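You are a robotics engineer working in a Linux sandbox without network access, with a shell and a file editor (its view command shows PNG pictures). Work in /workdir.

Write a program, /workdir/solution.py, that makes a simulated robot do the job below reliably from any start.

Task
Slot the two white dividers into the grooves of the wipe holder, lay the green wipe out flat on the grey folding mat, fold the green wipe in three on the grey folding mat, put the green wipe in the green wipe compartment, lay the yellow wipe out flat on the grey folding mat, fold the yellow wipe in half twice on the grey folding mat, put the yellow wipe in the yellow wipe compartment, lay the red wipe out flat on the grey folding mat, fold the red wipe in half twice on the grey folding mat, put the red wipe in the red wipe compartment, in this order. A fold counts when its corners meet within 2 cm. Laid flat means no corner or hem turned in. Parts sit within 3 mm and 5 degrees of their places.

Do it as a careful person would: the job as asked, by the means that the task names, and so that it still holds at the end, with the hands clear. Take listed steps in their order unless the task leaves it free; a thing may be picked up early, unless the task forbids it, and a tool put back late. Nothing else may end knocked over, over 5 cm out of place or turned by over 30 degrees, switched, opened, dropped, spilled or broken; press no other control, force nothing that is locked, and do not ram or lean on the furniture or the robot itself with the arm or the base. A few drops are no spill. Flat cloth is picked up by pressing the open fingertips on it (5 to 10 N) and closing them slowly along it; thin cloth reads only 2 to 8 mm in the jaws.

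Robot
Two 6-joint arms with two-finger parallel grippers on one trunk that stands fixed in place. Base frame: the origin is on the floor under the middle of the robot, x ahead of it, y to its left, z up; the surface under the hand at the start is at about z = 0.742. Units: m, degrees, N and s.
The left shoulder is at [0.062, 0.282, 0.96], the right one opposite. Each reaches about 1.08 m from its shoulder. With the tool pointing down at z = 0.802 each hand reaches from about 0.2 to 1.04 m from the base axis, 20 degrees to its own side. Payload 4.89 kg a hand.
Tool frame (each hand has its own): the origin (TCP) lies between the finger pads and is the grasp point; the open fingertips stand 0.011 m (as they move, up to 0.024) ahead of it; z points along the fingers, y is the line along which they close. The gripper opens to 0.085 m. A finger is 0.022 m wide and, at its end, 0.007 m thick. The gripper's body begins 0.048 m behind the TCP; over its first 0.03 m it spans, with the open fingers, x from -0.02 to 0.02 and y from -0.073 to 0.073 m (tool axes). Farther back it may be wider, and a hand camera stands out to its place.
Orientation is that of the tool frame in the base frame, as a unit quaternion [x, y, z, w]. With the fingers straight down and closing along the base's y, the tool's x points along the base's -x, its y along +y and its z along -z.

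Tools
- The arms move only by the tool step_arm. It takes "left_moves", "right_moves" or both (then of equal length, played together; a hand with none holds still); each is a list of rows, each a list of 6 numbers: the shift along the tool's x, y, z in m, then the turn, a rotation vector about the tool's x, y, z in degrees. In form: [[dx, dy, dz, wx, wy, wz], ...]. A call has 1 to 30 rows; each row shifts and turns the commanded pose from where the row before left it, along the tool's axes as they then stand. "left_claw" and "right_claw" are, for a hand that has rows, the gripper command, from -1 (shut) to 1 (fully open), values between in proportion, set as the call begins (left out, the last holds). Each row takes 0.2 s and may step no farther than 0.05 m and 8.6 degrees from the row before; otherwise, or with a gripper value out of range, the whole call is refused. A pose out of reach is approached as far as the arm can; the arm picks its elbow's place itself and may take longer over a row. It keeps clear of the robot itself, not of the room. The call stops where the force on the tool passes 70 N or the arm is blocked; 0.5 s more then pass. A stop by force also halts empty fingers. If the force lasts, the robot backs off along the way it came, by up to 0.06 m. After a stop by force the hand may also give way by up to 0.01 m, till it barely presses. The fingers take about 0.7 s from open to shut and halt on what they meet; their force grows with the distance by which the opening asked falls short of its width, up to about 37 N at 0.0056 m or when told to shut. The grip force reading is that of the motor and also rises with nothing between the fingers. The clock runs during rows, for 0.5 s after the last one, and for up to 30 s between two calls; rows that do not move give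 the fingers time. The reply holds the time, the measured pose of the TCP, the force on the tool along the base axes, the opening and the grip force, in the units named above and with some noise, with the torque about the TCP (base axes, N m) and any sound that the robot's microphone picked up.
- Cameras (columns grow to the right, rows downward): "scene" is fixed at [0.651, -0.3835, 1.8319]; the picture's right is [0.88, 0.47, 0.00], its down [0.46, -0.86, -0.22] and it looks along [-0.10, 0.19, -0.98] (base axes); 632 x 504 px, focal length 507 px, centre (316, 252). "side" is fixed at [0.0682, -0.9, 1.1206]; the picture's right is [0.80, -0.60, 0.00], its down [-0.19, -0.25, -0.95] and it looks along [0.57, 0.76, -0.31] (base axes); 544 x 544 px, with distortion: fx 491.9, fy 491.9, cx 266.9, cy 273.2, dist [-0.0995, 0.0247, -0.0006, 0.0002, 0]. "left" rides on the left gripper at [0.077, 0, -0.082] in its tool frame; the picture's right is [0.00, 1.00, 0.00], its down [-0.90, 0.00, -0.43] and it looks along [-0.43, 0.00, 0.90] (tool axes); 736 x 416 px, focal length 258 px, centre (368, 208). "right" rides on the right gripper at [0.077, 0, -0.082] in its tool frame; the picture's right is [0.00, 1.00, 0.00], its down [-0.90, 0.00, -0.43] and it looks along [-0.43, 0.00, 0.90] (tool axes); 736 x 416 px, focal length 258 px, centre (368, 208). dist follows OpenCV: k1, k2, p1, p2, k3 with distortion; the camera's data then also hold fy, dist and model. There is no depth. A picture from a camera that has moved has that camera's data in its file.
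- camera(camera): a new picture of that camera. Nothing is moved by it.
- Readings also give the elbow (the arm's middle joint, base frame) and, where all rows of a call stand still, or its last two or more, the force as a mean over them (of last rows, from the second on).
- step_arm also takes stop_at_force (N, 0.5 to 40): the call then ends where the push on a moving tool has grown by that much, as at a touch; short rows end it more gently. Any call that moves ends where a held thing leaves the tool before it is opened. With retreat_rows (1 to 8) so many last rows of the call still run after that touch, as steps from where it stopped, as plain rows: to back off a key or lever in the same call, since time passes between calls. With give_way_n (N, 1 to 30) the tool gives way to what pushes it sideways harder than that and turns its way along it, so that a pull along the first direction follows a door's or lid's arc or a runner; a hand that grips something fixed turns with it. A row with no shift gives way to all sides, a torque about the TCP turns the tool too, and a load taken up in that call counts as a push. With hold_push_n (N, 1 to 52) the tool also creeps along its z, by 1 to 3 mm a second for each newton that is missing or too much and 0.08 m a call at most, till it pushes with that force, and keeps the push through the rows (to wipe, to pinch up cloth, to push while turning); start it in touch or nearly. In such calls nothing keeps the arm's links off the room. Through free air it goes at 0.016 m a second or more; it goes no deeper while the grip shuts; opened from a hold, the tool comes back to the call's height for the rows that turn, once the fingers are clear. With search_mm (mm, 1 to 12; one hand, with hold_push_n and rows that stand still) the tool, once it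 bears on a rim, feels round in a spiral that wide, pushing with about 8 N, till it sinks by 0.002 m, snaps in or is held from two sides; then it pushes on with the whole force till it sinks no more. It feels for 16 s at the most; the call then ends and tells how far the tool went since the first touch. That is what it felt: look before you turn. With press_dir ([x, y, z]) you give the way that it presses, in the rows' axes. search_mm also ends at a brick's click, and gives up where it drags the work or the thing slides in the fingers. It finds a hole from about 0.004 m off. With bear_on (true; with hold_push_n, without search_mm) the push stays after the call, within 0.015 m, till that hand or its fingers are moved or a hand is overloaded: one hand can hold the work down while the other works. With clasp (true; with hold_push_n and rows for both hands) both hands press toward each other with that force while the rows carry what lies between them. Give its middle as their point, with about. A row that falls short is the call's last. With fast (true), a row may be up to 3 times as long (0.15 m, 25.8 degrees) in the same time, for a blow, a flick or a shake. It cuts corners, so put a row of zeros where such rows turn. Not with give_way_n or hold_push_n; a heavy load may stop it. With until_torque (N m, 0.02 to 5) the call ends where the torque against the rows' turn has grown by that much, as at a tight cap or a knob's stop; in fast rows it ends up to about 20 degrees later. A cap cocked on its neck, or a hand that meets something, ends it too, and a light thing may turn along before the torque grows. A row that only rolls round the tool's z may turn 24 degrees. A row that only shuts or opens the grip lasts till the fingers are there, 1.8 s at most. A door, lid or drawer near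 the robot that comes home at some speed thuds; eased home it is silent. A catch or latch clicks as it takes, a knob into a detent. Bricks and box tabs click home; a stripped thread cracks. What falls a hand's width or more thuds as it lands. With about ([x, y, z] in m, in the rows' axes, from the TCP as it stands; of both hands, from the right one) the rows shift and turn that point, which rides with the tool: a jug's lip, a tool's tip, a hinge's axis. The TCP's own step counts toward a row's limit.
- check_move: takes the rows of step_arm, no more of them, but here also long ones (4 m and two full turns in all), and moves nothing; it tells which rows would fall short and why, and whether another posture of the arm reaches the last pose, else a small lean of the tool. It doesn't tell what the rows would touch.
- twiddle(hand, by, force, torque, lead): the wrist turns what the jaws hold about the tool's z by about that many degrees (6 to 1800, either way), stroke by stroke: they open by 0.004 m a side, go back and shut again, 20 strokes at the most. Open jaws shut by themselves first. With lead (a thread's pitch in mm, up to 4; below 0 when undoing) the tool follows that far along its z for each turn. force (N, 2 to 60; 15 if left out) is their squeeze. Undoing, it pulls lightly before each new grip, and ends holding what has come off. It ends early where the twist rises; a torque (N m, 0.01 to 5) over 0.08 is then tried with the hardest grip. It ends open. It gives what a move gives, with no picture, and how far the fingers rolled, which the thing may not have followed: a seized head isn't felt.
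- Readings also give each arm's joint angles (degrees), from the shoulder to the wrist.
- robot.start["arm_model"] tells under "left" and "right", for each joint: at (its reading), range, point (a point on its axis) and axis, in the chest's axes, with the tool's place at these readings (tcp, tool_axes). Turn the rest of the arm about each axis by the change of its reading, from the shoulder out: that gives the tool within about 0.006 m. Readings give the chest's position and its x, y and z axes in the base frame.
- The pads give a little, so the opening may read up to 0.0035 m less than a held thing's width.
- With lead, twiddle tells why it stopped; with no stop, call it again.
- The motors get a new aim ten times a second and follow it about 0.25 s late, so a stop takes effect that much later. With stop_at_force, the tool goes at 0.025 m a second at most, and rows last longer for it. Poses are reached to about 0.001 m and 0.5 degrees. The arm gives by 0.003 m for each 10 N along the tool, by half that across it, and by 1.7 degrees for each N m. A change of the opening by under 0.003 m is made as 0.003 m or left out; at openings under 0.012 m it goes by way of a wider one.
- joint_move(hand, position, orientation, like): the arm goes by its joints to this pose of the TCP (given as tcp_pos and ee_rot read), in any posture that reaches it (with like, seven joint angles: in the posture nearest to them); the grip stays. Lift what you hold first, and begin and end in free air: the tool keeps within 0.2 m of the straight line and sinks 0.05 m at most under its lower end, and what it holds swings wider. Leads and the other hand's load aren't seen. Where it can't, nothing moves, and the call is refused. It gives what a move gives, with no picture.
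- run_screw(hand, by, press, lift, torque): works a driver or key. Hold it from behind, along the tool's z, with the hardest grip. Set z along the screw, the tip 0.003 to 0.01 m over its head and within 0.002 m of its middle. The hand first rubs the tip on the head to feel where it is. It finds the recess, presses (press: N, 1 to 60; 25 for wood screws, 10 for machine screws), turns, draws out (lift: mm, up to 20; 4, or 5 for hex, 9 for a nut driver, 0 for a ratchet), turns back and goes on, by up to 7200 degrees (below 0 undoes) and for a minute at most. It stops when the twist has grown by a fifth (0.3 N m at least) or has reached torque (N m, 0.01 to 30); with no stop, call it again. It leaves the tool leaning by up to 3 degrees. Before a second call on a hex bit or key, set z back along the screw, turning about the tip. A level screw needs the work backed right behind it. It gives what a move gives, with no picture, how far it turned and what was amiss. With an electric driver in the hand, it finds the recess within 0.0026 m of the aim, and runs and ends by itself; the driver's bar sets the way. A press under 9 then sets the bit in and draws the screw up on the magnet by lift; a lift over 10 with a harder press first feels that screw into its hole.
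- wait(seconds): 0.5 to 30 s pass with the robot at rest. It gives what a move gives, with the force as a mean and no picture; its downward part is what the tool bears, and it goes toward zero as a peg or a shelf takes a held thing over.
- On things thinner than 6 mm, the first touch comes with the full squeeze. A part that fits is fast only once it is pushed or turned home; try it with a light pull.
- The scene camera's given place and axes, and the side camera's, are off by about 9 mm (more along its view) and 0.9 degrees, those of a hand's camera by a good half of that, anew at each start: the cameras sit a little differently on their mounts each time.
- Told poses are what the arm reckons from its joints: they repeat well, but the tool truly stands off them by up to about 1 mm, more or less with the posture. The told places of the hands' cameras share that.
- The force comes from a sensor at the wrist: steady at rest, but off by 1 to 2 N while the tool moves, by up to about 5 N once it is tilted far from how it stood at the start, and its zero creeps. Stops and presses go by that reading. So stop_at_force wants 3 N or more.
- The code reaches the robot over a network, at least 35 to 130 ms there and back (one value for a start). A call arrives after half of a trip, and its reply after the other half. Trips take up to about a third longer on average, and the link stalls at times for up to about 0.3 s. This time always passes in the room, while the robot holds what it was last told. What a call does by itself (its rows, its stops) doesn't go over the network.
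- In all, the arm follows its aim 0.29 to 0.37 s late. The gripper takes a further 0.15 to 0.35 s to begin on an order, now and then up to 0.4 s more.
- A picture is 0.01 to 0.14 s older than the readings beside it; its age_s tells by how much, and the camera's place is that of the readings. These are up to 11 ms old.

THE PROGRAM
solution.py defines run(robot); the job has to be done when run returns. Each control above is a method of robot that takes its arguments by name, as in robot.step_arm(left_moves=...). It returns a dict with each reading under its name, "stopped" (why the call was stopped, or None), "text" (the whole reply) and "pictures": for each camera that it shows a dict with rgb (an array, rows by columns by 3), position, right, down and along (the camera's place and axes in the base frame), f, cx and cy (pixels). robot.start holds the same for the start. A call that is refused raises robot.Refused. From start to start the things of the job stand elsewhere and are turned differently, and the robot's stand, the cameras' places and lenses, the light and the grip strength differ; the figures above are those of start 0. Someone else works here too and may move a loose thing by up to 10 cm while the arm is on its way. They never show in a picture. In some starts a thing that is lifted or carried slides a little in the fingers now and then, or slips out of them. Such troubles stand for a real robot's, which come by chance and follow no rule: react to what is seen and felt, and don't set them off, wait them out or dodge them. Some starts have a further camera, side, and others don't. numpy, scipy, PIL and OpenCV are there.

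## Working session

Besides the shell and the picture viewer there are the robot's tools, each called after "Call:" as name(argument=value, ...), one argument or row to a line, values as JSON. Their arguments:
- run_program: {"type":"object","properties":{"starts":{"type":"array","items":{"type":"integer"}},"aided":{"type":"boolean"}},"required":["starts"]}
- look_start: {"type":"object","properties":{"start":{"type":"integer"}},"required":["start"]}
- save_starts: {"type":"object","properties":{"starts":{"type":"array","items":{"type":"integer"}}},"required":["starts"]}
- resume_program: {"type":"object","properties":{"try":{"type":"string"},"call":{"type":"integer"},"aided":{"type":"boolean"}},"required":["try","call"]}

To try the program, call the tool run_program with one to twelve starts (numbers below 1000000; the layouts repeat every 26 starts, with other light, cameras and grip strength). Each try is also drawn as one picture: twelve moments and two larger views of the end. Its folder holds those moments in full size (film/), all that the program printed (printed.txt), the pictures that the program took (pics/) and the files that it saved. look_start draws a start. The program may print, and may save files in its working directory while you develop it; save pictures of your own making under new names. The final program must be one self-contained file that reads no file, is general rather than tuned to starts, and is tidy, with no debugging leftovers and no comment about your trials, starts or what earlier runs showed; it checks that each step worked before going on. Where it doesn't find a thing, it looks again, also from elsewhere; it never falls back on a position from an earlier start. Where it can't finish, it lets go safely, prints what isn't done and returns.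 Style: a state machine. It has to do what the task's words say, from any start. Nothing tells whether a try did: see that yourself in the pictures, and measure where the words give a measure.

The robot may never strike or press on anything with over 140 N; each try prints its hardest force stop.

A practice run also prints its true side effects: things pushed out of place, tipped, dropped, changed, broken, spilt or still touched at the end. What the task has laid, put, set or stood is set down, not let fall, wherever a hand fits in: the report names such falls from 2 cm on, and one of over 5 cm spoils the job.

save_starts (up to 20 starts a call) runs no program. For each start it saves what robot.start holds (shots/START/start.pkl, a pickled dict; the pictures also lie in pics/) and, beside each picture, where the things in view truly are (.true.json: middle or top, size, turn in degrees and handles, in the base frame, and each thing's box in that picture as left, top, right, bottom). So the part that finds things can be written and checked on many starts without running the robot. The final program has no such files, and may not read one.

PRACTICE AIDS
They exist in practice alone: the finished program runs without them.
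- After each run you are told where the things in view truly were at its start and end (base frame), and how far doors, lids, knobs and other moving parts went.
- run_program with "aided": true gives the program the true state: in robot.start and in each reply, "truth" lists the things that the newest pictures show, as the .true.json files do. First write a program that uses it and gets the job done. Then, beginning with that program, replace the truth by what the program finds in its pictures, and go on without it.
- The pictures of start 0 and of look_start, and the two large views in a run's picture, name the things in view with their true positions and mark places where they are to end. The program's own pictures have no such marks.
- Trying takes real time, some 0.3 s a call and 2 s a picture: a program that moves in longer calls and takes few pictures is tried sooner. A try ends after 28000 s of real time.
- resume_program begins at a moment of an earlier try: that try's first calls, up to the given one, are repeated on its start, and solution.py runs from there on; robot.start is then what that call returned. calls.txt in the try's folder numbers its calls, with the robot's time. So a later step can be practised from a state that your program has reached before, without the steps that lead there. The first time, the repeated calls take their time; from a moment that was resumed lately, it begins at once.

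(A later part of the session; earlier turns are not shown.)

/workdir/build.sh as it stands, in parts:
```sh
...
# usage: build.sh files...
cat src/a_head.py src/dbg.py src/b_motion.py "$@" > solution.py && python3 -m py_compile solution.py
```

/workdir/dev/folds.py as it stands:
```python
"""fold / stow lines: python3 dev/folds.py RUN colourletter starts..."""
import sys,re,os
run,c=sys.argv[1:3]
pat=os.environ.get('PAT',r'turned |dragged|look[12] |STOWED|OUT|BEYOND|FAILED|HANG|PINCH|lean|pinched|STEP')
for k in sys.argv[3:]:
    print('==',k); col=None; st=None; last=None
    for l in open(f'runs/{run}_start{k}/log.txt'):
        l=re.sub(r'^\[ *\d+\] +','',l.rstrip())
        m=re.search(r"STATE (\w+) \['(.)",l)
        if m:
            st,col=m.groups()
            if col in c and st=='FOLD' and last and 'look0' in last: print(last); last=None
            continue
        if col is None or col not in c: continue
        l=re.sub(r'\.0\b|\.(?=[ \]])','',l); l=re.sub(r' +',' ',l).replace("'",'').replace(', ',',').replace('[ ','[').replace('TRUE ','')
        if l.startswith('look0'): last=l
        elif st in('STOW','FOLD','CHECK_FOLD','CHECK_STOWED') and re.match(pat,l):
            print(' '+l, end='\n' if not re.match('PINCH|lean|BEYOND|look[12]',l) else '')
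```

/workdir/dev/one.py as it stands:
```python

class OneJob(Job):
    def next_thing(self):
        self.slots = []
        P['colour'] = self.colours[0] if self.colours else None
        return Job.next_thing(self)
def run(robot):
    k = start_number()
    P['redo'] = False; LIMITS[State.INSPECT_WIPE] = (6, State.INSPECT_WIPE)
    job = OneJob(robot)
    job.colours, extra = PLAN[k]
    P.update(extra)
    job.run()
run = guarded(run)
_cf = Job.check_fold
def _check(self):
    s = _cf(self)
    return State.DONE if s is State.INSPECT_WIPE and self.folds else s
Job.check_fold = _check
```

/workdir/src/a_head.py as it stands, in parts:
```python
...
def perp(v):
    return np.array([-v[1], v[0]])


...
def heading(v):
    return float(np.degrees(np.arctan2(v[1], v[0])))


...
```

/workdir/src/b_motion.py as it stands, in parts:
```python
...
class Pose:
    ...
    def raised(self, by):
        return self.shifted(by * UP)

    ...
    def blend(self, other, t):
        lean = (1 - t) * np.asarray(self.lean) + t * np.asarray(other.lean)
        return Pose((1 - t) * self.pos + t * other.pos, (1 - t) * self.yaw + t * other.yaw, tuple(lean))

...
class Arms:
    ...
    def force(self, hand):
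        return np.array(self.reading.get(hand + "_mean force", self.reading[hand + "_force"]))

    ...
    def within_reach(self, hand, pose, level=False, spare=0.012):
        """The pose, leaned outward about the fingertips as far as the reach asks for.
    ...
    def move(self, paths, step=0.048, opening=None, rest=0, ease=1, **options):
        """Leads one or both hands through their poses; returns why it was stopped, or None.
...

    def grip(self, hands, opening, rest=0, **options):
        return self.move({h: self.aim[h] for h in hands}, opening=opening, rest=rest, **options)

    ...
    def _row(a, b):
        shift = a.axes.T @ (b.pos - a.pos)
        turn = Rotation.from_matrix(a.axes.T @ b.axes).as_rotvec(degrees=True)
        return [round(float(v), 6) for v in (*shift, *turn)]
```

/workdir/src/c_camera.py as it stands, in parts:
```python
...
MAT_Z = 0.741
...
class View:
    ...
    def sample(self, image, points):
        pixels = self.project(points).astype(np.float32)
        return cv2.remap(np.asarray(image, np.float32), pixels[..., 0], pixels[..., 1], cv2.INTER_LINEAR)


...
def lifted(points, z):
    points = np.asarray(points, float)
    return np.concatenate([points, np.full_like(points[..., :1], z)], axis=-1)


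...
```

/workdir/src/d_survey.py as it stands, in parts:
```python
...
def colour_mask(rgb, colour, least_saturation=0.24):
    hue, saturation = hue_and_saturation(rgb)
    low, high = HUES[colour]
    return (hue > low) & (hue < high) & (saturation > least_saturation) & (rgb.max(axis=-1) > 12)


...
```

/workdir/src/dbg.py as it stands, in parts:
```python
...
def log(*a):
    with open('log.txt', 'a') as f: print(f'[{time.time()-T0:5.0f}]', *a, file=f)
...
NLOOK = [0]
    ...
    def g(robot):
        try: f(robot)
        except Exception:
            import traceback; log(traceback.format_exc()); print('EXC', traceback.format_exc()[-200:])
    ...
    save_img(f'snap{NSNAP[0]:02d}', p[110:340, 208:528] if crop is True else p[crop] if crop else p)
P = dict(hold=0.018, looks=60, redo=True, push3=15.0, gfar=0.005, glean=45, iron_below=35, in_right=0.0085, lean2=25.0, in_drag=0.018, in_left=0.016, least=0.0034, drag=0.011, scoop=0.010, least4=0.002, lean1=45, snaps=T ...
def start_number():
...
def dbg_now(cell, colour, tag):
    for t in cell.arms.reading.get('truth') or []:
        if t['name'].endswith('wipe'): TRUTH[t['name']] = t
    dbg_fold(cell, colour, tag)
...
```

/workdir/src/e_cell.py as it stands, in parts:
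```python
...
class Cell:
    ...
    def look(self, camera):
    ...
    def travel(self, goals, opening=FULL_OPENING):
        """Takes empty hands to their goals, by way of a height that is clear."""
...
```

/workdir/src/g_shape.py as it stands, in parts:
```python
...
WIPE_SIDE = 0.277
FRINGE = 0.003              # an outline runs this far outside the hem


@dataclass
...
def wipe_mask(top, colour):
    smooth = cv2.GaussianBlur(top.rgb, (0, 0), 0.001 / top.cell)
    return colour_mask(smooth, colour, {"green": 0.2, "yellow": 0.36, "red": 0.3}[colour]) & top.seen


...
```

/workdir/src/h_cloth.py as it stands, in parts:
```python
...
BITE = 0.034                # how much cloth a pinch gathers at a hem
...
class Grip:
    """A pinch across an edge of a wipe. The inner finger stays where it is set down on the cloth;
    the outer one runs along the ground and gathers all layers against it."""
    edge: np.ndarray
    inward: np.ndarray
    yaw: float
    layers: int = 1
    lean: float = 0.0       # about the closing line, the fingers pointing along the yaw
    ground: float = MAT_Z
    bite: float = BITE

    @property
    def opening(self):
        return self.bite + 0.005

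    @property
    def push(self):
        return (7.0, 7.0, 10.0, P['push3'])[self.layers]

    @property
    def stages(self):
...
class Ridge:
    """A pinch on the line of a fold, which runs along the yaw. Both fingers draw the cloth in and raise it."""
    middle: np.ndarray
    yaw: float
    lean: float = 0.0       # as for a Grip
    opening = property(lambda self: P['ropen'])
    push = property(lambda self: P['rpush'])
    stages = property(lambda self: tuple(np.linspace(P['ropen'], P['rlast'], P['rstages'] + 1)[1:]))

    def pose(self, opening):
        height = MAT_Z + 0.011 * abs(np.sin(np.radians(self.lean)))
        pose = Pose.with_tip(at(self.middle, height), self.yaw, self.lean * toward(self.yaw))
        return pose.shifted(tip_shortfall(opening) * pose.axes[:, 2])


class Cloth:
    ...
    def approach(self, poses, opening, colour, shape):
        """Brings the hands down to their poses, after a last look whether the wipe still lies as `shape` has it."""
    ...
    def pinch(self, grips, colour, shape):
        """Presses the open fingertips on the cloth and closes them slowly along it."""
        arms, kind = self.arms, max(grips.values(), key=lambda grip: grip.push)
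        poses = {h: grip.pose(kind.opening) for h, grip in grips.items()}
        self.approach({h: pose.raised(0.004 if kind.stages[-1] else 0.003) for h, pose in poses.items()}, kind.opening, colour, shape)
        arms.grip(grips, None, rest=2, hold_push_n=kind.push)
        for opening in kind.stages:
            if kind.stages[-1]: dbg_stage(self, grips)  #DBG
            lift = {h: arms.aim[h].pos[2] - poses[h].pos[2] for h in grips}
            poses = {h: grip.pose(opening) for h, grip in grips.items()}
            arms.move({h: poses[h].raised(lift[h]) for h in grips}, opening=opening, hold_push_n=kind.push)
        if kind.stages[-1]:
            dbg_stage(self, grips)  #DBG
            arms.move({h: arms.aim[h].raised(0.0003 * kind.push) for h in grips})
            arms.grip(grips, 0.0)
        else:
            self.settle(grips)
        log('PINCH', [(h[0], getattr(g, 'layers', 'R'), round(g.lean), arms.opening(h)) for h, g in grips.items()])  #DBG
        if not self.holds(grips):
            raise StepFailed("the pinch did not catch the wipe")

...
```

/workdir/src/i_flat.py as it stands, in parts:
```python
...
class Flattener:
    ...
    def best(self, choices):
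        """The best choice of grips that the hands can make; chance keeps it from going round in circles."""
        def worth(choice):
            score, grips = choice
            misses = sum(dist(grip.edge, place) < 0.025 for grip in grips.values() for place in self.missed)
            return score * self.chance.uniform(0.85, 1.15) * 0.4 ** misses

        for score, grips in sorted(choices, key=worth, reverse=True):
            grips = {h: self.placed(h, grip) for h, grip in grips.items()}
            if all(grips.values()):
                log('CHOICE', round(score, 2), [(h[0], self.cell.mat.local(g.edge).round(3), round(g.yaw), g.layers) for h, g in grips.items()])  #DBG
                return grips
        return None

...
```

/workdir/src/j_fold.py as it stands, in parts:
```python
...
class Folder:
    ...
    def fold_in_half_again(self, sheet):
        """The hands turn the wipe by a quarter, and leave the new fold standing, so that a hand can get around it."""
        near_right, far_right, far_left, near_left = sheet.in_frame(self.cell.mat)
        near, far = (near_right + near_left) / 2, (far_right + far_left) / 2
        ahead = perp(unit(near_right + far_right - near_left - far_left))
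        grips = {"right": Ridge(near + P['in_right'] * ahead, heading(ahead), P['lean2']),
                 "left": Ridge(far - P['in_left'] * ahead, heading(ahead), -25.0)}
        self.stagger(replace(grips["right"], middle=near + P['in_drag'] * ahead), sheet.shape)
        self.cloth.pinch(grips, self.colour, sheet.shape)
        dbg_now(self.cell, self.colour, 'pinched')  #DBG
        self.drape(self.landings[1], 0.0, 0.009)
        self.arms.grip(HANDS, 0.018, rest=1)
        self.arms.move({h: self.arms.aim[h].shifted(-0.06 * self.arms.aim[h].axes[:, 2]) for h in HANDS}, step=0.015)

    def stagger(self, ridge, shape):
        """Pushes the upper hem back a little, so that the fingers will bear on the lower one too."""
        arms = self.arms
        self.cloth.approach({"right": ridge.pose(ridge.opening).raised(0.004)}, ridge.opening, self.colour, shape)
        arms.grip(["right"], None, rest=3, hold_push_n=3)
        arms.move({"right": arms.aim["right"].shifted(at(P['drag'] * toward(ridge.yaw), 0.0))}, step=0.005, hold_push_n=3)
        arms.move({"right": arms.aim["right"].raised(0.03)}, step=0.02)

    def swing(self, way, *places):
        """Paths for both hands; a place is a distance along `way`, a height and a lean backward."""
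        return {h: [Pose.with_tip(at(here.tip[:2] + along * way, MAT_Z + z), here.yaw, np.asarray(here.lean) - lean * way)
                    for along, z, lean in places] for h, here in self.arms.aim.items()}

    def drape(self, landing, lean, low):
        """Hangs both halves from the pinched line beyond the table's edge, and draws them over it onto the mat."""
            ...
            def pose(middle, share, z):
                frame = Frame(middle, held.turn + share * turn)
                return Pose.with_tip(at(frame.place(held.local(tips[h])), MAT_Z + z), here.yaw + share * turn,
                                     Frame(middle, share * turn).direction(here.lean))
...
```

```bash
cd /workdir; cp -r src old/src_v8; python3 - <<'E'
import re
def sub(f,a,b):
    s=open(f).read(); assert s.count(a)==1,(f,a,s.count(a)); open(f,'w').write(s.replace(a,b))
sub('src/h_cloth.py','''        """Presses the open fingertips on the cloth and closes them slowly along it."""
        arms, kind = self.arms, max(grips.values(), key=lambda grip: grip.push)
        poses = {h: grip.pose(kind.opening) for h, grip in grips.items()}
        self.approach({h: pose.raised(0.004 if kind.stages[-1] else 0.003) for h, pose in poses.items()}, kind.opening, colour, shape)
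        arms.grip''','''        opening = max(grip.opening for grip in grips.values())
        self.approach({h: grip.pose(opening).raised(grip.hover) for h, grip in grips.items()}, opening, colour, shape)
        self.gather(grips)

    def gather(self, grips):
        """Presses the open fingertips on the cloth and closes them slowly along it."""
        arms, kind = self.arms, max(grips.values(), key=lambda grip: grip.push)
        poses = {h: grip.pose(kind.opening) for h, grip in grips.items()}
        arms.grip''')
sub('src/h_cloth.py','''    bite: float = BITE

''','''    bite: float = BITE
    hover = 0.003

''')
sub('src/h_cloth.py','''    opening = property(lambda self: P['ropen'])
    push = property(lambda self: P['rpush'])
    stages = property(lambda self: tuple(np.linspace(P['ropen'], P['rlast'], P['rstages'] + 1)[1:]))
''','''    opening, push, hover, stages = 0.045, 7.0, 0.004, (0.0343, 0.0237, 0.013)
''')
s=open('src/j_fold.py').read()
a=s.index('        grips = {"right": Ridge(near + P'); b=s.index("        dbg_now(self.cell, self.colour, 'pinched')  #DBG\n        self.drape(self.landings[1]")
s=s[:a]+'''        grips = {"right": self.bear_on_both_hems(near, ahead, sheet.shape), "left": Ridge(far - P['in_left'] * ahead, heading(ahead), -25.0)}
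        above = grips["left"].pose(Ridge.opening).raised(Ridge.hover)
        self.cell.travel({"left": above.raised(0.042)}, opening=Ridge.opening)
        self.arms.move({"left": above}, step=0.022)
        self.cloth.gather(grips)
'''+s[b:]
a=s.index('    def stagger('); b=s.index('    def swing(')
s=s[:a]+'''    def bear_on_both_hems(self, edge, ahead, shape):
        """The right fingertips push the upper hem back with their far edges, and roll onto the lower hem that this lays bare."""
        arms = self.arms

        def ridge(inside, lean):
            return Ridge(edge + inside * ahead, heading(ahead), lean)

        first = ridge(P['first'], -8.0).pose(Ridge.opening)

        def rub(*places):
            sunk = arms.aim["right"].pos[2] - first.pos[2]
            arms.move({"right": [ridge(inside, lean).pose(Ridge.opening).raised(sunk - lean * (lean > 10) / 24000)
                                 for inside, lean in places]}, step=0.005, hold_push_n=5)

        self.cloth.approach({"right": first.raised(0.006)}, Ridge.opening, self.colour, shape)
        arms.grip(["right"], None, rest=3, hold_push_n=5)
        rub((P['inside'], -8.0))
        found = hem_between_fingers(self.cell.look("right"), self.colour, edge, ahead)
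        log('HEM', NLOOK[0], round(1000 * found, 1), arms.force('right'))  #DBG
        inside = P['inside'] + np.clip(found, -0.002, 0.008)
        rub(*[(inside, lean) for lean in (-8.0, 0.0, 8.0, 16.0, 24.0)])
        return ridge(inside, 24.0)

'''+s[b:]
open('src/j_fold.py','w').write(s)
open('src/g_shape.py','a').write('''

def hem_between_fingers(view, colour, point, ahead):
    """How far ahead of the point the cloth begins, in a picture from a hand that stands on it."""
    steps = np.arange(-0.006, 0.012, 0.0005)
    grid = point + steps[:, None, None] * ahead + np.linspace(-0.010, 0.010, 11)[:, None] * perp(ahead)
    cloth = colour_mask(view.sample(view.rgb, lifted(grid, MAT_Z + 0.001)), colour, SATURATION[colour]).mean(axis=1) > 0.5
    return float(steps[np.argmax(cloth)]) if cloth.any() else 0.0
''')
sub('src/g_shape.py','{"green": 0.2, "yellow": 0.36, "red": 0.3}[colour]','SATURATION[colour]')
sub('src/g_shape.py','outside the hem\n','outside the hem\nSATURATION = {"green": 0.2, "yellow": 0.36, "red": 0.3}     # the least that each wipe shows\n')
sub('src/dbg.py',"in_right=0.0085, lean2=25.0, in_drag=0.018, ","first=0.004, inside=0.016, ")
sub('src/b_motion.py','''    def grip(self, hands''','''    def would_meet(self, goals):
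        """Whether the arms would be in each other's way with the hands at these poses."""
        over = {h: self.within_reach(h, goal.raised(0.1)) for h, goal in goals.items()}
        paths = {h: [self.aim[h].blend(over[h], t) for t in (0.0, 0.25, 0.5, 0.75, 1.0)] + [goals[h]] for h in goals}
        t0 = time.time()  #DBG
        reply = self.robot.check_move(**{h + "_moves": [self._row(a, b) for a, b in zip(p, p[1:])] for h, p in paths.items()})
        log('CHECK', round(time.time() - t0, 1), list(reply), reply['text'][:400])  #DBG
        return "other arm" in reply["text"]

    def grip(self, hands''')
sub('src/i_flat.py','''            if all(grips.values()):
''','''            if all(grips.values()):
                if len(grips) == 2: self.cell.arms.would_meet({h: g.pose(g.opening) for h, g in grips.items()})  #DBG
''')
E
cat > dev/plan.py <<'E'
A = {}
PLAN = {41:(['red'],A), 48:(['red'],A), 9:(['red'],A), 35:(['red'],A), 27:(['red'],A), 22:(['red'],A), 23:(['yellow'],A), 5:(['red'],A), 24:(['red'],A), 15:(['red'],A), 19:(['green'],A), 10:(['green'],A)}
E
sed -i 's/(6, State.INSPECT_WIPE)/(7, State.INSPECT_WIPE)/' dev/one.py
./build.sh src/[c-k]_*.py dev/plan.py dev/one.py
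```

```text
(no output)
```

Call:
run_program(
  starts=[41,48,9,35,27,22,23,5,24,15,19,10],
  aided=true,
)

```text
start 41: the program ran to its end; ended at 230 s after 134 calls; force stops 0; side effects: none; picture: runs/092_start41/film.png
truly, at the start (base frame, m): white divider middle [0.801, -0.465, 0.78], turned -90.0 degrees; white divider middle [0.845, -0.465, 0.78], turned -90.0 degrees; green wipe middle [0.879, -0.055, 0.755], its own corners [[0.899, -0.02, 0.741], [0.836, 0.043, 0.754], [0.821, -0.149, 0.741], [0.955, -0.166, 0.743]], 35% lying open; grey folding mat top [0.588, -0.105, 0.741], turned -90.0 degrees; green wipe compartment top [0.694, -0.473, 0.744], turned -90.0 degrees; yellow wipe middle [0.502, 0.266, 0.754], its own corners [[0.509, 0.233, 0.741], [0.572, 0.181, 0.751], [0.485, 0.322, 0.751], [0.423, 0.372, 0.742]], 31% lying open; yellow wipe compartment top [0.532, -0.387, 0.744], turned -90.0 degrees; red wipe middle [0.824, 0.27, 0.757], its own corners [[0.802, 0.282, 0.741], [0.737, 0.228, 0.759], [0.847, 0.274, 0.764], [0.929, 0.318, 0.744]], 28% lying open; red wipe compartment top [0.532, -0.559, 0.744], turned -90.0 degrees
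truly, at the end (base frame, m): white divider middle [0.801, -0.465, 0.78], turned -90.0 degrees; white divider middle [0.845, -0.465, 0.78], turned -90.0 degrees; green wipe middle [0.879, -0.055, 0.755], its own corners [[0.899, -0.02, 0.741], [0.836, 0.043, 0.754], [0.821, -0.149, 0.741], [0.955, -0.166, 0.743]], 35% lying open; grey folding mat top [0.588, -0.105, 0.741], turned -90.0 degrees; green wipe compartment top [0.694, -0.473, 0.744], turned -90.0 degrees; yellow wipe middle [0.502, 0.266, 0.754], its own corners [[0.509, 0.233, 0.741], [0.572, 0.181, 0.751], [0.485, 0.322, 0.751], [0.423, 0.372, 0.742]], 31% lying open; yellow wipe compartment top [0.532, -0.387, 0.744], turned -90.0 degrees; red wipe middle [0.537, -0.559, 0.749], its own corners [[0.467, -0.628, 0.752], [0.474, -0.617, 0.757], [0.479, -0.622, 0.745], [0.468, -0.622, 0.751]], 27% lying open; red wipe compartment top [0.532, -0.559, 0.744], turned -90.0 degrees
Done.

start 48: the program ran to its end; ended at 206 s after 132 calls; force stops 0; side effects: none; picture: runs/092_start48/film.png
truly, at the start (base frame, m): white divider middle [0.701, -0.365, 0.78], turned -90.0 degrees; white divider middle [0.745, -0.365, 0.78], turned -90.0 degrees; green wipe middle [0.773, 0.045, 0.754], its own corners [[0.785, 0.086, 0.741], [0.719, 0.136, 0.751], [0.746, -0.054, 0.741], [0.844, -0.058, 0.743]], 34% lying open; grey folding mat top [0.488, -0.005, 0.741], turned -90.0 degrees; green wipe compartment top [0.594, -0.373, 0.744], turned -90.0 degrees; yellow wipe middle [0.43, 0.308, 0.756], its own corners [[0.41, 0.272, 0.741], [0.478, 0.209, 0.756], [0.455, 0.411, 0.741], [0.35, 0.363, 0.742]], 28% lying open; yellow wipe compartment top [0.432, -0.287, 0.744],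 turned -90.0 degrees; red wipe middle [0.723, 0.384, 0.755], its own corners [[0.694, 0.367, 0.741], [0.644, 0.306, 0.748], [0.828, 0.401, 0.741], [0.799, 0.49, 0.742]], 35% lying open; red wipe compartment top [0.432, -0.459, 0.744], turned -90.0 degrees
truly, at the end (base frame, m): white divider middle [0.701, -0.365, 0.78], turned -90.0 degrees; white divider middle [0.745, -0.365, 0.78], turned -90.0 degrees; green wipe middle [0.773, 0.045, 0.754], its own corners [[0.785, 0.086, 0.741], [0.719, 0.136, 0.751], [0.746, -0.054, 0.741], [0.844, -0.058, 0.743]], 34% lying open; grey folding mat top [0.488, -0.005, 0.741], turned -90.0 degrees; green wipe compartment top [0.594, -0.373, 0.744], turned -90.0 degrees; yellow wipe middle [0.43, 0.308, 0.756], its own corners [[0.41, 0.272, 0.741], [0.478, 0.209, 0.756], [0.455, 0.411, 0.741], [0.35, 0.363, 0.742]], 28% lying open; yellow wipe compartment top [0.432, -0.287, 0.744], turned -90.0 degrees; red wipe middle [0.438, -0.459, 0.748], its own corners [[0.371, -0.526, 0.748], [0.371, -0.528, 0.746], [0.382, -0.526, 0.745], [0.37, -0.518, 0.755]], 27% lying open; red wipe compartment top [0.432, -0.459, 0.744], turned -90.0 degrees
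Done.

start 9: the program ran to its end; ended at 185 s after 115 calls; force stops 0; side effects: none; picture: runs/092_start9/film.png
truly, at the start (base frame, m): white divider middle [0.851, -0.315, 0.78], turned -90.0 degrees; white divider middle [0.895, -0.315, 0.78], turned -90.0 degrees; green wipe middle [0.945, 0.1, 0.756], its own corners [[0.969, 0.131, 0.741], [0.907, 0.194, 0.763], [0.848, 0.034, 0.741], [0.963, -0.002, 0.745]], 31% lying open; grey folding mat top [0.638, 0.045, 0.741], turned -90.0 degrees; green wipe compartment top [0.744, -0.323, 0.744], turned -90.0 degrees; yellow wipe middle [0.548, 0.394, 0.756], its own corners [[0.52, 0.358, 0.741], [0.583, 0.293, 0.75], [0.608, 0.481, 0.741], [0.471, 0.508, 0.744]], 36% lying open; yellow wipe compartment top [0.582, -0.237, 0.744], turned -90.0 degrees; red wipe middle [0.806, 0.421, 0.756], its own corners [[0.778, 0.449, 0.741], [0.701, 0.412, 0.753], [0.884, 0.385, 0.742], [0.916, 0.487, 0.746]], 35% lying open; red wipe compartment top [0.582, -0.409, 0.744], turned -90.0 degrees
truly, at the end (base frame, m): white divider middle [0.851, -0.315, 0.78], turned -90.0 degrees; white divider middle [0.895, -0.315, 0.78], turned -90.0 degrees; green wipe middle [0.945, 0.1, 0.756], its own corners [[0.969, 0.131, 0.741], [0.907, 0.194, 0.763], [0.848, 0.034, 0.741], [0.963, -0.002, 0.745]], 31% lying open; grey folding mat top [0.638, 0.045, 0.741], turned -90.0 degrees; green wipe compartment top [0.744, -0.323, 0.744], turned -90.0 degrees; yellow wipe middle [0.548, 0.394, 0.756], its own corners [[0.52, 0.358, 0.741], [0.583, 0.293, 0.75], [0.608, 0.481, 0.741], [0.471, 0.508, 0.744]], 36% lying open; yellow wipe compartment top [0.582, -0.237, 0.744], turned -90.0 degrees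; red wipe middle [0.547, -0.388, 0.764], its own corners [[0.522, -0.46, 0.75], [0.51, -0.456, 0.745], [0.507, -0.288, 0.745], [0.44, -0.375, 0.739]], 31% lying open; red wipe compartment top [0.582, -0.409, 0.744], turned -90.0 degrees
Done.

start 35: the program ran to its end; ended at 241 s after 156 calls; force stops 0; side effects: none; picture: runs/092_start35/film.png
truly, at the start (base frame, m): white divider middle [0.851, -0.315, 0.78], turned -90.0 degrees; white divider middle [0.895, -0.315, 0.78], turned -90.0 degrees; green wipe middle [0.945, 0.1, 0.756], its own corners [[0.969, 0.131, 0.741], [0.907, 0.194, 0.763], [0.848, 0.034, 0.741], [0.963, -0.002, 0.745]], 31% lying open; grey folding mat top [0.638, 0.045, 0.741], turned -90.0 degrees; green wipe compartment top [0.744, -0.323, 0.744], turned -90.0 degrees; yellow wipe middle [0.548, 0.394, 0.756], its own corners [[0.52, 0.358, 0.741], [0.583, 0.293, 0.75], [0.608, 0.481, 0.741], [0.471, 0.508, 0.744]], 36% lying open; yellow wipe compartment top [0.582, -0.237, 0.744], turned -90.0 degrees; red wipe middle [0.806, 0.421, 0.756], its own corners [[0.778, 0.449, 0.741], [0.701, 0.412, 0.753], [0.884, 0.385, 0.742], [0.916, 0.487, 0.746]], 35% lying open; red wipe compartment top [0.582, -0.409, 0.744], turned -90.0 degrees
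truly, at the end (base frame, m): white divider middle [0.851, -0.315, 0.78], turned -90.0 degrees; white divider middle [0.895, -0.315, 0.78], turned -90.0 degrees; green wipe middle [0.945, 0.1, 0.756], its own corners [[0.969, 0.131, 0.741], [0.907, 0.194, 0.763], [0.848, 0.034, 0.741], [0.963, -0.002, 0.745]], 31% lying open; grey folding mat top [0.638, 0.045, 0.741], turned -90.0 degrees; green wipe compartment top [0.744, -0.323, 0.744], turned -90.0 degrees; yellow wipe middle [0.548, 0.394, 0.756], its own corners [[0.52, 0.358, 0.741], [0.583, 0.293, 0.75], [0.608, 0.481, 0.741], [0.471, 0.508, 0.744]], 36% lying open; yellow wipe compartment top [0.582, -0.237, 0.744], turned -90.0 degrees; red wipe middle [0.583, -0.408, 0.748], its own corners [[0.512, -0.472, 0.75], [0.515, -0.465, 0.755], [0.524, -0.475, 0.745], [0.516, -0.474, 0.75]], 26% lying open; red wipe compartment top [0.582, -0.409, 0.744], turned -90.0 degrees
Done.

start 27: the program ran to its end; ended at 233 s after 149 calls; force stops 0; side effects: none; picture: runs/092_start27/film.png
truly, at the start (base frame, m): white divider middle [0.751, -0.365, 0.78], turned -90.0 degrees; white divider middle [0.795, -0.365, 0.78], turned -90.0 degrees; green wipe middle [0.838, 0.109, 0.756], its own corners [[0.867, 0.136, 0.741], [0.816, 0.206, 0.761], [0.777, 0.029, 0.741], [0.871, 0.016, 0.743]], 26% lying open; grey folding mat top [0.538, -0.005, 0.741], turned -90.0 degrees; green wipe compartment top [0.644, -0.373, 0.744], turned -90.0 degrees; yellow wipe middle [0.483, 0.299, 0.756], its own corners [[0.458, 0.273, 0.741], [0.521, 0.206, 0.758], [0.549, 0.387, 0.741], [0.451, 0.408, 0.742]], 30% lying open; yellow wipe compartment top [0.482, -0.287, 0.744], turned -90.0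 degrees; red wipe middle [0.72, 0.341, 0.755], its own corners [[0.682, 0.363, 0.741], [0.62, 0.293, 0.756], [0.81, 0.301, 0.741], [0.819, 0.417, 0.742]], 33% lying open; red wipe compartment top [0.482, -0.459, 0.744], turned -90.0 degrees
truly, at the end (base frame, m): white divider middle [0.751, -0.365, 0.78], turned -90.0 degrees; white divider middle [0.795, -0.365, 0.78], turned -90.0 degrees; green wipe middle [0.838, 0.109, 0.756], its own corners [[0.867, 0.136, 0.741], [0.816, 0.206, 0.761], [0.777, 0.029, 0.741], [0.871, 0.016, 0.743]], 26% lying open; grey folding mat top [0.538, -0.005, 0.741], turned -90.0 degrees; green wipe compartment top [0.644, -0.373, 0.744], turned -90.0 degrees; yellow wipe middle [0.483, 0.299, 0.756], its own corners [[0.458, 0.273, 0.741], [0.522, 0.206, 0.758], [0.549, 0.387, 0.741], [0.451, 0.408, 0.742]], 30% lying open; yellow wipe compartment top [0.482, -0.287, 0.744], turned -90.0 degrees; red wipe middle [0.486, -0.455, 0.748], its own corners [[0.415, -0.522, 0.748], [0.417, -0.518, 0.747], [0.428, -0.521, 0.747], [0.422, -0.513, 0.762]], 27% lying open; red wipe compartment top [0.482, -0.459, 0.744], turned -90.0 degrees
Done.

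start 22: the program ran to its end; ended at 236 s after 147 calls; force stops 0; side effects: none; picture: runs/092_start22/film.png
truly, at the start (base frame, m): white divider middle [0.701, -0.365, 0.78], turned -90.0 degrees; white divider middle [0.745, -0.365, 0.78], turned -90.0 degrees; green wipe middle [0.773, 0.044, 0.754], its own corners [[0.785, 0.085, 0.741], [0.719, 0.136, 0.751], [0.746, -0.054, 0.741], [0.843, -0.058, 0.743]], 34% lying open; grey folding mat top [0.488, -0.005, 0.741], turned -90.0 degrees; green wipe compartment top [0.594, -0.373, 0.744], turned -90.0 degrees; yellow wipe middle [0.43, 0.308, 0.756], its own corners [[0.41, 0.272, 0.741], [0.478, 0.209, 0.756], [0.455, 0.411, 0.741], [0.35, 0.363, 0.742]], 28% lying open; yellow wipe compartment top [0.432, -0.287, 0.744], turned -90.0 degrees; red wipe middle [0.723, 0.383, 0.755], its own corners [[0.694, 0.367, 0.741], [0.645, 0.306, 0.748], [0.828, 0.4, 0.741], [0.799, 0.49, 0.742]], 35% lying open; red wipe compartment top [0.432, -0.459, 0.744], turned -90.0 degrees
truly, at the end (base frame, m): white divider middle [0.701, -0.365, 0.78], turned -90.0 degrees; white divider middle [0.745, -0.365, 0.78], turned -90.0 degrees; green wipe middle [0.773, 0.044, 0.754], its own corners [[0.785, 0.085, 0.741], [0.719, 0.136, 0.751], [0.746, -0.054, 0.741], [0.843, -0.058, 0.743]], 34% lying open; grey folding mat top [0.488, -0.005, 0.741], turned -90.0 degrees; green wipe compartment top [0.594, -0.373, 0.744], turned -90.0 degrees; yellow wipe middle [0.43, 0.308, 0.756], its own corners [[0.41, 0.272, 0.741], [0.478, 0.209, 0.756], [0.455, 0.411, 0.741], [0.35, 0.363, 0.742]], 28% lying open; yellow wipe compartment top [0.432, -0.287, 0.744], turned -90.0 degrees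; red wipe middle [0.438, -0.458, 0.748], its own corners [[0.377, -0.52, 0.755], [0.366, -0.518, 0.745], [0.371, -0.528, 0.745], [0.382, -0.526, 0.745]], 26% lying open; red wipe compartment top [0.432, -0.459, 0.744], turned -90.0 degrees
Done.

start 23: the program ran to its end; ended at 237 s after 153 calls; force stops 0; side effects: none; picture: runs/092_start23/film.png
truly, at the start (base frame, m): white divider middle [0.751, -0.465, 0.78], turned -90.0 degrees; white divider middle [0.795, -0.465, 0.78], turned -90.0 degrees; green wipe middle [0.848, 0.019, 0.757], its own corners [[0.874, 0.054, 0.741], [0.816, 0.109, 0.757], [0.859, -0.016, 0.741], [0.899, -0.078, 0.743]], 25% lying open; grey folding mat top [0.538, -0.105, 0.741], turned -90.0 degrees; green wipe compartment top [0.644, -0.473, 0.744], turned -90.0 degrees; yellow wipe middle [0.479, 0.278, 0.757], its own corners [[0.471, 0.247, 0.741], [0.559, 0.216, 0.751], [0.514, 0.382, 0.741], [0.384, 0.355, 0.741]], 33% lying open; yellow wipe compartment top [0.482, -0.387, 0.744], turned -90.0 degrees; red wipe middle [0.72, 0.24, 0.755], its own corners [[0.682, 0.263, 0.741], [0.62, 0.193, 0.756], [0.81, 0.2, 0.741], [0.819, 0.316, 0.742]], 33% lying open; red wipe compartment top [0.482, -0.559, 0.744], turned -90.0 degrees
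truly, at the end (base frame, m): white divider middle [0.751, -0.465, 0.78], turned -90.0 degrees; white divider middle [0.795, -0.465, 0.78], turned -90.0 degrees; green wipe middle [0.848, 0.019, 0.757], its own corners [[0.874, 0.054, 0.741], [0.816, 0.109, 0.757], [0.859, -0.016, 0.741], [0.899, -0.078, 0.743]], 25% lying open; grey folding mat top [0.538, -0.105, 0.741], turned -90.0 degrees; green wipe compartment top [0.644, -0.473, 0.744], turned -90.0 degrees; yellow wipe middle [0.495, -0.385, 0.749], its own corners [[0.422, -0.455, 0.745], [0.441, -0.453, 0.749], [0.443, -0.449, 0.746], [0.423, -0.443, 0.749]], 27% lying open; yellow wipe compartment top [0.482, -0.387, 0.744], turned -90.0 degrees; red wipe middle [0.72, 0.24, 0.755], its own corners [[0.682, 0.263, 0.741], [0.62, 0.193, 0.756], [0.81, 0.2, 0.741], [0.819, 0.316, 0.742]], 33% lying open; red wipe compartment top [0.482, -0.559, 0.744], turned -90.0 degrees
spread: the wipe slipped from the fingers
Done.

start 5: the program ran to its end; ended at 197 s after 131 calls; force stops 0; side effects: none; picture: runs/092_start5/film.png
truly, at the start (base frame, m): white divider middle [0.801, -0.365, 0.78], turned -90.0 degrees; white divider middle [0.845, -0.365, 0.78], turned -90.0 degrees; green wipe middle [0.883, 0.09, 0.757], its own corners [[0.896, 0.126, 0.741], [0.83, 0.182, 0.761], [0.881, -0.026, 0.75], [0.893, 0.008, 0.741]], 28% lying open; grey folding mat top [0.588, -0.005, 0.741], turned -90.0 degrees; green wipe compartment top [0.694, -0.373, 0.744], turned -90.0 degrees; yellow wipe middle [0.545, 0.321, 0.755], its own corners [[0.543, 0.292, 0.741], [0.601, 0.228, 0.755], [0.515, 0.383, 0.743], [0.524, 0.403, 0.741]], 26% lying open; yellow wipe compartment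 top [0.532, -0.287, 0.744], turned -90.0 degrees; red wipe middle [0.814, 0.385, 0.754], its own corners [[0.773, 0.41, 0.741], [0.715, 0.346, 0.751], [0.909, 0.335, 0.741], [0.929, 0.454, 0.743]], 33% lying open; red wipe compartment top [0.532, -0.459, 0.744], turned -90.0 degrees
truly, at the end (base frame, m): white divider middle [0.801, -0.365, 0.78], turned -90.0 degrees; white divider middle [0.845, -0.365, 0.78], turned -90.0 degrees; green wipe middle [0.883, 0.09, 0.757], its own corners [[0.896, 0.126, 0.741], [0.83, 0.182, 0.761], [0.881, -0.026, 0.75], [0.893, 0.008, 0.741]], 28% lying open; grey folding mat top [0.588, -0.005, 0.741], turned -90.0 degrees; green wipe compartment top [0.694, -0.373, 0.744], turned -90.0 degrees; yellow wipe middle [0.545, 0.321, 0.755], its own corners [[0.543, 0.292, 0.741], [0.601, 0.228, 0.755], [0.515, 0.383, 0.743], [0.524, 0.403, 0.741]], 26% lying open; yellow wipe compartment top [0.532, -0.287, 0.744], turned -90.0 degrees; red wipe middle [0.535, -0.459, 0.748], its own corners [[0.464, -0.521, 0.748], [0.466, -0.523, 0.747], [0.475, -0.525, 0.745], [0.472, -0.513, 0.759]], 27% lying open; red wipe compartment top [0.532, -0.459, 0.744], turned -90.0 degrees
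Done.

start 24: the program ran to its end; ended at 243 s after 148 calls; force stops 0; side effects: none; picture: runs/092_start24/film.png
truly, at the start (base frame, m): white divider middle [0.801, -0.465, 0.78], turned -90.0 degrees; white divider middle [0.845, -0.465, 0.78], turned -90.0 degrees; green wipe middle [0.909, 0.005, 0.755], its own corners [[0.916, 0.046, 0.741], [0.874, 0.11, 0.754], [0.9, -0.082, 0.745], [0.988, -0.037, 0.743]], 29% lying open; grey folding mat top [0.588, -0.105, 0.741], turned -90.0 degrees; green wipe compartment top [0.694, -0.473, 0.744], turned -90.0 degrees; yellow wipe middle [0.526, 0.265, 0.755], its own corners [[0.499, 0.227, 0.741], [0.56, 0.16, 0.755], [0.589, 0.354, 0.741], [0.443, 0.379, 0.743]], 38% lying open; yellow wipe compartment top [0.532, -0.387, 0.744], turned -90.0 degrees; red wipe middle [0.77, 0.24, 0.755], its own corners [[0.732, 0.263, 0.741], [0.67, 0.193, 0.756], [0.86, 0.2, 0.741], [0.869, 0.316, 0.742]], 33% lying open; red wipe compartment top [0.532, -0.559, 0.744], turned -90.0 degrees
truly, at the end (base frame, m): white divider middle [0.801, -0.465, 0.78], turned -90.0 degrees; white divider middle [0.845, -0.465, 0.78], turned -90.0 degrees; green wipe middle [0.909, 0.005, 0.755], its own corners [[0.916, 0.046, 0.741], [0.874, 0.11, 0.754], [0.9, -0.082, 0.745], [0.988, -0.037, 0.743]], 29% lying open; grey folding mat top [0.588, -0.105, 0.741], turned -90.0 degrees; green wipe compartment top [0.694, -0.473, 0.744], turned -90.0 degrees; yellow wipe middle [0.526, 0.265, 0.755], its own corners [[0.499, 0.227, 0.741], [0.56, 0.16, 0.755], [0.589, 0.354, 0.741], [0.443, 0.379, 0.743]], 38% lying open; yellow wipe compartment top [0.532, -0.387, 0.744], turned -90.0 degrees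; red wipe middle [0.537, -0.559, 0.749], its own corners [[0.467, -0.627, 0.746], [0.479, -0.616, 0.745], [0.47, -0.62, 0.749], [0.468, -0.626, 0.748]], 26% lying open; red wipe compartment top [0.532, -0.559, 0.744], turned -90.0 degrees
Done.

start 15: the program ran to its end; ended at 213 s after 135 calls; force stops 0; side effects: none; picture: runs/092_start15/film.png
truly, at the start (base frame, m): white divider middle [0.801, -0.465, 0.78], turned -90.0 degrees; white divider middle [0.845, -0.465, 0.78], turned -90.0 degrees; green wipe middle [0.879, -0.055, 0.755], its own corners [[0.899, -0.019, 0.741], [0.836, 0.044, 0.754], [0.821, -0.149, 0.741], [0.955, -0.166, 0.743]], 35% lying open; grey folding mat top [0.588, -0.105, 0.741], turned -90.0 degrees; green wipe compartment top [0.694, -0.473, 0.744], turned -90.0 degrees; yellow wipe middle [0.502, 0.266, 0.754], its own corners [[0.509, 0.233, 0.741], [0.572, 0.181, 0.751], [0.485, 0.322, 0.751], [0.422, 0.372, 0.742]], 31% lying open; yellow wipe compartment top [0.532, -0.387, 0.744], turned -90.0 degrees; red wipe middle [0.824, 0.271, 0.757], its own corners [[0.801, 0.282, 0.741], [0.737, 0.229, 0.759], [0.847, 0.274, 0.764], [0.929, 0.318, 0.744]], 28% lying open; red wipe compartment top [0.532, -0.559, 0.744], turned -90.0 degrees
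truly, at the end (base frame, m): white divider middle [0.801, -0.465, 0.78], turned -90.0 degrees; white divider middle [0.845, -0.465, 0.78], turned -90.0 degrees; green wipe middle [0.879, -0.055, 0.755], its own corners [[0.899, -0.019, 0.741], [0.836, 0.044, 0.754], [0.821, -0.149, 0.741], [0.955, -0.166, 0.743]], 35% lying open; grey folding mat top [0.588, -0.105, 0.741], turned -90.0 degrees; green wipe compartment top [0.694, -0.473, 0.744], turned -90.0 degrees; yellow wipe middle [0.502, 0.266, 0.754], its own corners [[0.509, 0.233, 0.741], [0.572, 0.181, 0.751], [0.485, 0.322, 0.751], [0.422, 0.372, 0.742]], 31% lying open; yellow wipe compartment top [0.532, -0.387, 0.744], turned -90.0 degrees; red wipe middle [0.553, -0.566, 0.749], its own corners [[0.513, -0.634, 0.751], [0.505, -0.641, 0.751], [0.48, -0.638, 0.749], [0.486, -0.633, 0.746]], 27% lying open; red wipe compartment top [0.532, -0.559, 0.744], turned -90.0 degrees
Done.

start 19: the program ran to its end; ended at 143 s after 87 calls; force stops 0; side effects: none; picture: runs/092_start19/film.png
truly, at the start (base frame, m): white divider middle [0.851, -0.465, 0.78], turned -90.0 degrees; white divider middle [0.895, -0.465, 0.78], turned -90.0 degrees; green wipe middle [0.969, -0.031, 0.754], its own corners [[0.974, 0.008, 0.741], [0.905, 0.052, 0.756], [0.936, -0.126, 0.741], [1.061, -0.133, 0.742]], 34% lying open; grey folding mat top [0.638, -0.105, 0.741], turned -90.0 degrees; green wipe compartment top [0.744, -0.473, 0.744], turned -90.0 degrees; yellow wipe middle [0.587, 0.192, 0.756], its own corners [[0.573, 0.159, 0.741], [0.631, 0.101, 0.753], [0.638, 0.287, 0.741], [0.495, 0.291, 0.743]], 34% lying open; yellow wipe compartment top [0.582, -0.387, 0.744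], turned -90.0 degrees; red wipe middle [0.883, 0.249, 0.755], its own corners [[0.842, 0.275, 0.741], [0.783, 0.221, 0.748], [0.967, 0.188, 0.741], [0.972, 0.299, 0.741]], 37% lying open; red wipe compartment top [0.582, -0.559, 0.744], turned -90.0 degrees
truly, at the end (base frame, m): white divider middle [0.851, -0.465, 0.78], turned -90.0 degrees; white divider middle [0.895, -0.465, 0.78], turned -90.0 degrees; green wipe middle [0.743, -0.471, 0.747], its own corners [[0.793, -0.601, 0.751], [0.783, -0.33, 0.751], [0.701, -0.336, 0.749], [0.713, -0.605, 0.762]], 36% lying open; grey folding mat top [0.638, -0.105, 0.741], turned -90.0 degrees; green wipe compartment top [0.744, -0.473, 0.744], turned -90.0 degrees; yellow wipe middle [0.587, 0.192, 0.756], its own corners [[0.573, 0.159, 0.741], [0.631, 0.101, 0.753], [0.638, 0.287, 0.741], [0.495, 0.291, 0.743]], 34% lying open; yellow wipe compartment top [0.582, -0.387, 0.744], turned -90.0 degrees; red wipe middle [0.883, 0.249, 0.755], its own corners [[0.842, 0.275, 0.741], [0.783, 0.221, 0.748], [0.967, 0.188, 0.741], [0.972, 0.299, 0.741]], 37% lying open; red wipe compartment top [0.582, -0.559, 0.744], turned -90.0 degrees
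Done.

start 10: the program ran to its end; ended at 162 s after 106 calls; force stops 0; side effects: none; picture: runs/092_start10/film.png
truly, at the start (base frame, m): white divider middle [0.701, -0.315, 0.78], turned -90.0 degrees; white divider middle [0.745, -0.315, 0.78], turned -90.0 degrees; green wipe middle [0.745, 0.155, 0.755], its own corners [[0.745, 0.205, 0.741], [0.684, 0.24, 0.758], [0.688, 0.06, 0.741], [0.82, 0.063, 0.743]], 31% lying open; grey folding mat top [0.488, 0.045, 0.741], turned -90.0 degrees; green wipe compartment top [0.594, -0.323, 0.744], turned -90.0 degrees; yellow wipe middle [0.446, 0.356, 0.756], its own corners [[0.436, 0.321, 0.741], [0.494, 0.266, 0.748], [0.474, 0.457, 0.741], [0.403, 0.438, 0.741]], 33% lying open; yellow wipe compartment top [0.432, -0.237, 0.744], turned -90.0 degrees; red wipe middle [0.67, 0.39, 0.755], its own corners [[0.632, 0.413, 0.741], [0.57, 0.343, 0.756], [0.76, 0.35, 0.741], [0.769, 0.466, 0.742]], 33% lying open; red wipe compartment top [0.432, -0.409, 0.744], turned -90.0 degrees
truly, at the end (base frame, m): white divider middle [0.701, -0.315, 0.78], turned -90.0 degrees; white divider middle [0.745, -0.315, 0.78], turned -90.0 degrees; green wipe middle [0.596, -0.319, 0.747], its own corners [[0.564, -0.185, 0.753], [0.646, -0.181, 0.746], [0.638, -0.458, 0.747], [0.553, -0.454, 0.755]], 37% lying open; grey folding mat top [0.488, 0.045, 0.741], turned -90.0 degrees; green wipe compartment top [0.594, -0.323, 0.744], turned -90.0 degrees; yellow wipe middle [0.446, 0.356, 0.756], its own corners [[0.436, 0.321, 0.741], [0.494, 0.266, 0.748], [0.474, 0.457, 0.741], [0.403, 0.438, 0.741]], 33% lying open; yellow wipe compartment top [0.432, -0.237, 0.744], turned -90.0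 degrees; red wipe middle [0.67, 0.39, 0.755], its own corners [[0.632, 0.413, 0.741], [0.57, 0.343, 0.756], [0.76, 0.35, 0.741], [0.769, 0.466, 0.742]], 33% lying open; red wipe compartment top [0.432, -0.409, 0.744], turned -90.0 degrees
Done.
```

```bash
cd /workdir; PAT='look[12] |STOWED|FAILED|HEM|PINCH' python3 dev/folds.py 092 gyr 41 48 9 35 27 22 23 5 24 15 19 10; grep -h CHECK runs/092_*/log.txt | grep -v STATE | cut -c9-330 | sort | uniq -c | sort -rn | head -5
```

```text
== 41
look0 r 1 133,153,11 -137,146,6 -132,-129,5 142,-118,10
 PINCH [(l,R,0,0.0032),(r,R,0,0.0053)] look1 r 0.51 -114,152,1 -111,148,9 -114,-125,8 -115,-128,1 max2d 5 3d 9 HEM 25 2.5 [-2.5 0.8 5.3]
 PINCH [(r,R,24,0.0032),(l,R,-25,0.0035)] look2 r 0.26 -115,-14,6 -106,-6,13 -101,-5,1 -112,-0,8 max2d 17 3d 17 PINCH 0.004 STOWED r 0.27 -122,-523,11 -115,-512,16 -110,-517,4 -121,-517,10 max2d 13 3d 15
== 48
look0 r 0.98 123,149,14 124,-122,14 -146,-117,1 -144,159,3
 PINCH [(l,R,0,0.0031),(r,R,0,0.0028)] look1 r 0.51 -46,149,1 -48,-127,1 -47,-123,3 -46,152,7 max2d 4 3d 7 HEM 25 -1 [-2.1 0 4.9]
 PINCH [(r,R,24,0.004),(l,R,-25,0.0019)] look2 r 0.26 -46,-93,5 -48,-91,4 -40,-85,1 -48,-85,10 max2d 10 3d 12 PINCH 0.0037 STOWED r 0.27 -117,-521,7 -117,-523,5 -106,-521,4 -118,-513,14 max2d 14 3d 18
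== 9
look0 r 0.98 -143,152,6 -143,-126,1 109,-120,1 128,151,9
 PINCH [(l,R,0,0.0027),(r,R,0,0.0024)] look1 r 0.5 -143,150,9 -145,-127,5 -146,-127,3 -145,150,1 max2d 2 3d 8 HEM 23 1 [-2 -0.2 4.8]
 PINCH [(r,R,24,0.0048),(l,R,-25,0.0024)] look2 r 0.26 -139,-99,13 -138,-108,1 -140,-122,1 -139,-113,5 max2d 23 3d 26 PINCH 0.0084 STOWED r 0.31 -116,-506,9 -128,-502,4 -131,-334,4 -198,-421,-2 max2d 13 3d 14
== 35
look0 r 1 130,147,8 -146,153,3 -148,-125,3 129,-122,9
 PINCH [(l,R,0,0.0028),(r,R,0,0.0024)] look1 r 0.52 -144,153,1 -143,153,5 -145,-124,10 -144,-125,1 max2d 1 3d 9 HEM 28 2.5 [-3.4 -0.3 6.2]
 PINCH [(r,R,24,0.0048),(l,R,-25,0.002)] look2 r 0.26 -146,-111,5 -141,-109,11 -138,-111,1 -143,-112,4 max2d 8 3d 11 PINCH 0.0036 STOWED r 0.26 -126,-517,9 -123,-510,14 -114,-520,4 -122,-519,9 max2d 13 3d 17
== 27
look0 r 0.98 128,152,11 131,-124,13 -140,-133,1 -142,144,11
 PINCH [(l,R,0,0.0024),(r,R,0,0.0027)] look1 r 0.5 -62,155,1 -61,-124,1 -61,-126,3 -57,150,12 max2d 7 3d 13 HEM 27 -0.5 [-3.4 0 5.1]
 PINCH [(r,R,24,0.0044),(l,R,-25,0.0027)] look2 r 0.27 -64,-88,1 -63,-79,3 -49,-80,2 -52,-81,12 max2d 17 3d 18 PINCH 0.0036 STOWED r 0.27 -122,-516,7 -120,-512,6 -109,-515,6 -115,-507,21 max2d 13 3d 18
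== 22
look0 r 0.96 -128,172,7 143,148,12 123,-116,2 -144,-104,8
 PINCH [(l,R,0,0.0021),(r,R,0,0.0023)] look1 r 0.51 -41,151,7 -27,152,1 -43,-120,7 -42,-124,8 max2d 14 3d 15 HEM 27 6 [-3.9 -0.2 6.5]
 PINCH [(r,R,24,0.0053),(l,R,-25,0.0067)] look2 r 0.27 -37,-79,11 -44,-74,1 -34,-91,1 -27,-89,1 max2d 23 3d 23 PINCH 0.0084 STOWED r 0.26 -111,-515,14 -122,-513,4 -117,-523,4 -106,-521,4 max2d 18 3d 18
== 23
look0 y 0.98 135,146,12 -137,148,1 -145,-123,1 128,-127,12
 PINCH [(l,R,0,0.0029),(r,R,0,0.0029)] look1 y 0.51 -63,152,1 -61,144,3 -61,-128,3 -61,-128,1 max2d 8 3d 8 HEM 27 0 [-3.6 0.6 4.8]
 PINCH [(r,R,24,0.0032),(l,R,-25,0.0029)] look2 y 0.26 -63,-22,1 -46,-16,6 -38,-8,1 -47,-6,5 max2d 29 3d 29 PINCH 0.0032 STOWED y 0.27 -115,-350,4 -96,-348,8 -94,-344,5 -114,-338,8 max2d 22 3d 22
== 5
look0 r 0.97 135,147,11 131,-127,13 -133,-132,12 -131,142,6
 PINCH [(l,R,0,0.0021),(r,R,0,0.0023)] look1 r 0.53 -112,152,1 -112,-126,1 -107,-128,14 -105,147,8 max2d 9 3d 14 HEM 25 0 [-2.9 -0.5 7.4]
 PINCH [(r,R,24,0.0036),(l,R,-25,0.0023)] look2 r 0.26 -110,-89,4 -109,-86,3 -101,-87,1 -102,-83,12 max2d 10 3d 13 PINCH 0.0032 STOWED r 0.27 -123,-517,7 -121,-519,6 -112,-521,4 -115,-509,18 max2d 12 3d 19
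== 24
look0 r 0.99 137,-123,11 -136,-128,1 -144,149,1 133,145,3
 PINCH [(l,R,0,0.0028),(r,R,0,0.0028)] look1 r 0.51 -114,-128,1 -114,-123,5 -113,153,2 -115,149,1 max2d 5 3d 6 HEM 27 0.5 [-3.3 0.7 7.6]
 PINCH [(r,R,24,0.0044),(l,R,-25,0.0044)] look2 r 0.26 -113,-17,4 -101,-5,1 -112,-5,5 -112,-15,5 max2d 17 3d 17 PINCH 0.0032 STOWED r 0.26 -122,-521,5 -110,-510,4 -119,-514,8 -121,-520,7 max2d 16 3d 16
== 15
look0 r 0.98 -142,147,1 133,148,6 128,-121,13 -144,-126,1
 PINCH [(l,R,0,0.0024),(r,R,0,0.0029)] look1 r 0.5 -112,146,3 -115,150,2 -116,-129,1 -115,-127,3 max2d 5 3d 5 HEM 25 0 [-2.5 0.6 4.8]
 PINCH [(r,R,24,0.0031),(l,R,-25,0.0024)] look2 r 0.25 -87,-13,6 -98,-21,6 -79,-34,7 -110,-7,3 max2d 41 3d 41 PINCH 0.0041 STOWED r 0.27 -76,-530,10 -84,-537,10 -109,-534,8 -103,-529,5 max2d 33 3d 33
== 19
look0 g 0.96 132,-122,12 135,148,14 -134,157,1 -140,-121,1
 PINCH [(l,R,0,0.0036),(r,R,0,0.0023)] look1 g 0.36 124,-126,6 128,152,6 45,151,5 43,-123,7 PINCH [(r,3,0,0.0072)] STOWED g 0.36 154,-497,10 144,-226,10 62,-232,8 74,-501,21
== 10
look0 g 0.98 -145,139,5 129,146,7 133,-126,11 -141,-133,1
 PINCH [(l,R,0,0.0029),(r,R,0,0.0029)] look1 g 0.36 33,144,9 115,149,1 121,-128,7 36,-127,9 PINCH [(r,3,0,0.0075)] STOWED g 0.37 77,-231,12 159,-227,5 151,-504,6 66,-500,14
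     16 CHECK 0.3 ['stopped', 'text', 'every row is in reach', 'truth', 'pictures'] every row is in reach
      6 CHECK 0.2 ['stopped', 'text', 'every row is in reach', 'truth', 'pictures'] every row is in reach
      5 CHECK 0.4 ['stopped', 'text', 'every row is in reach', 'truth', 'pictures'] every row is in reach
```

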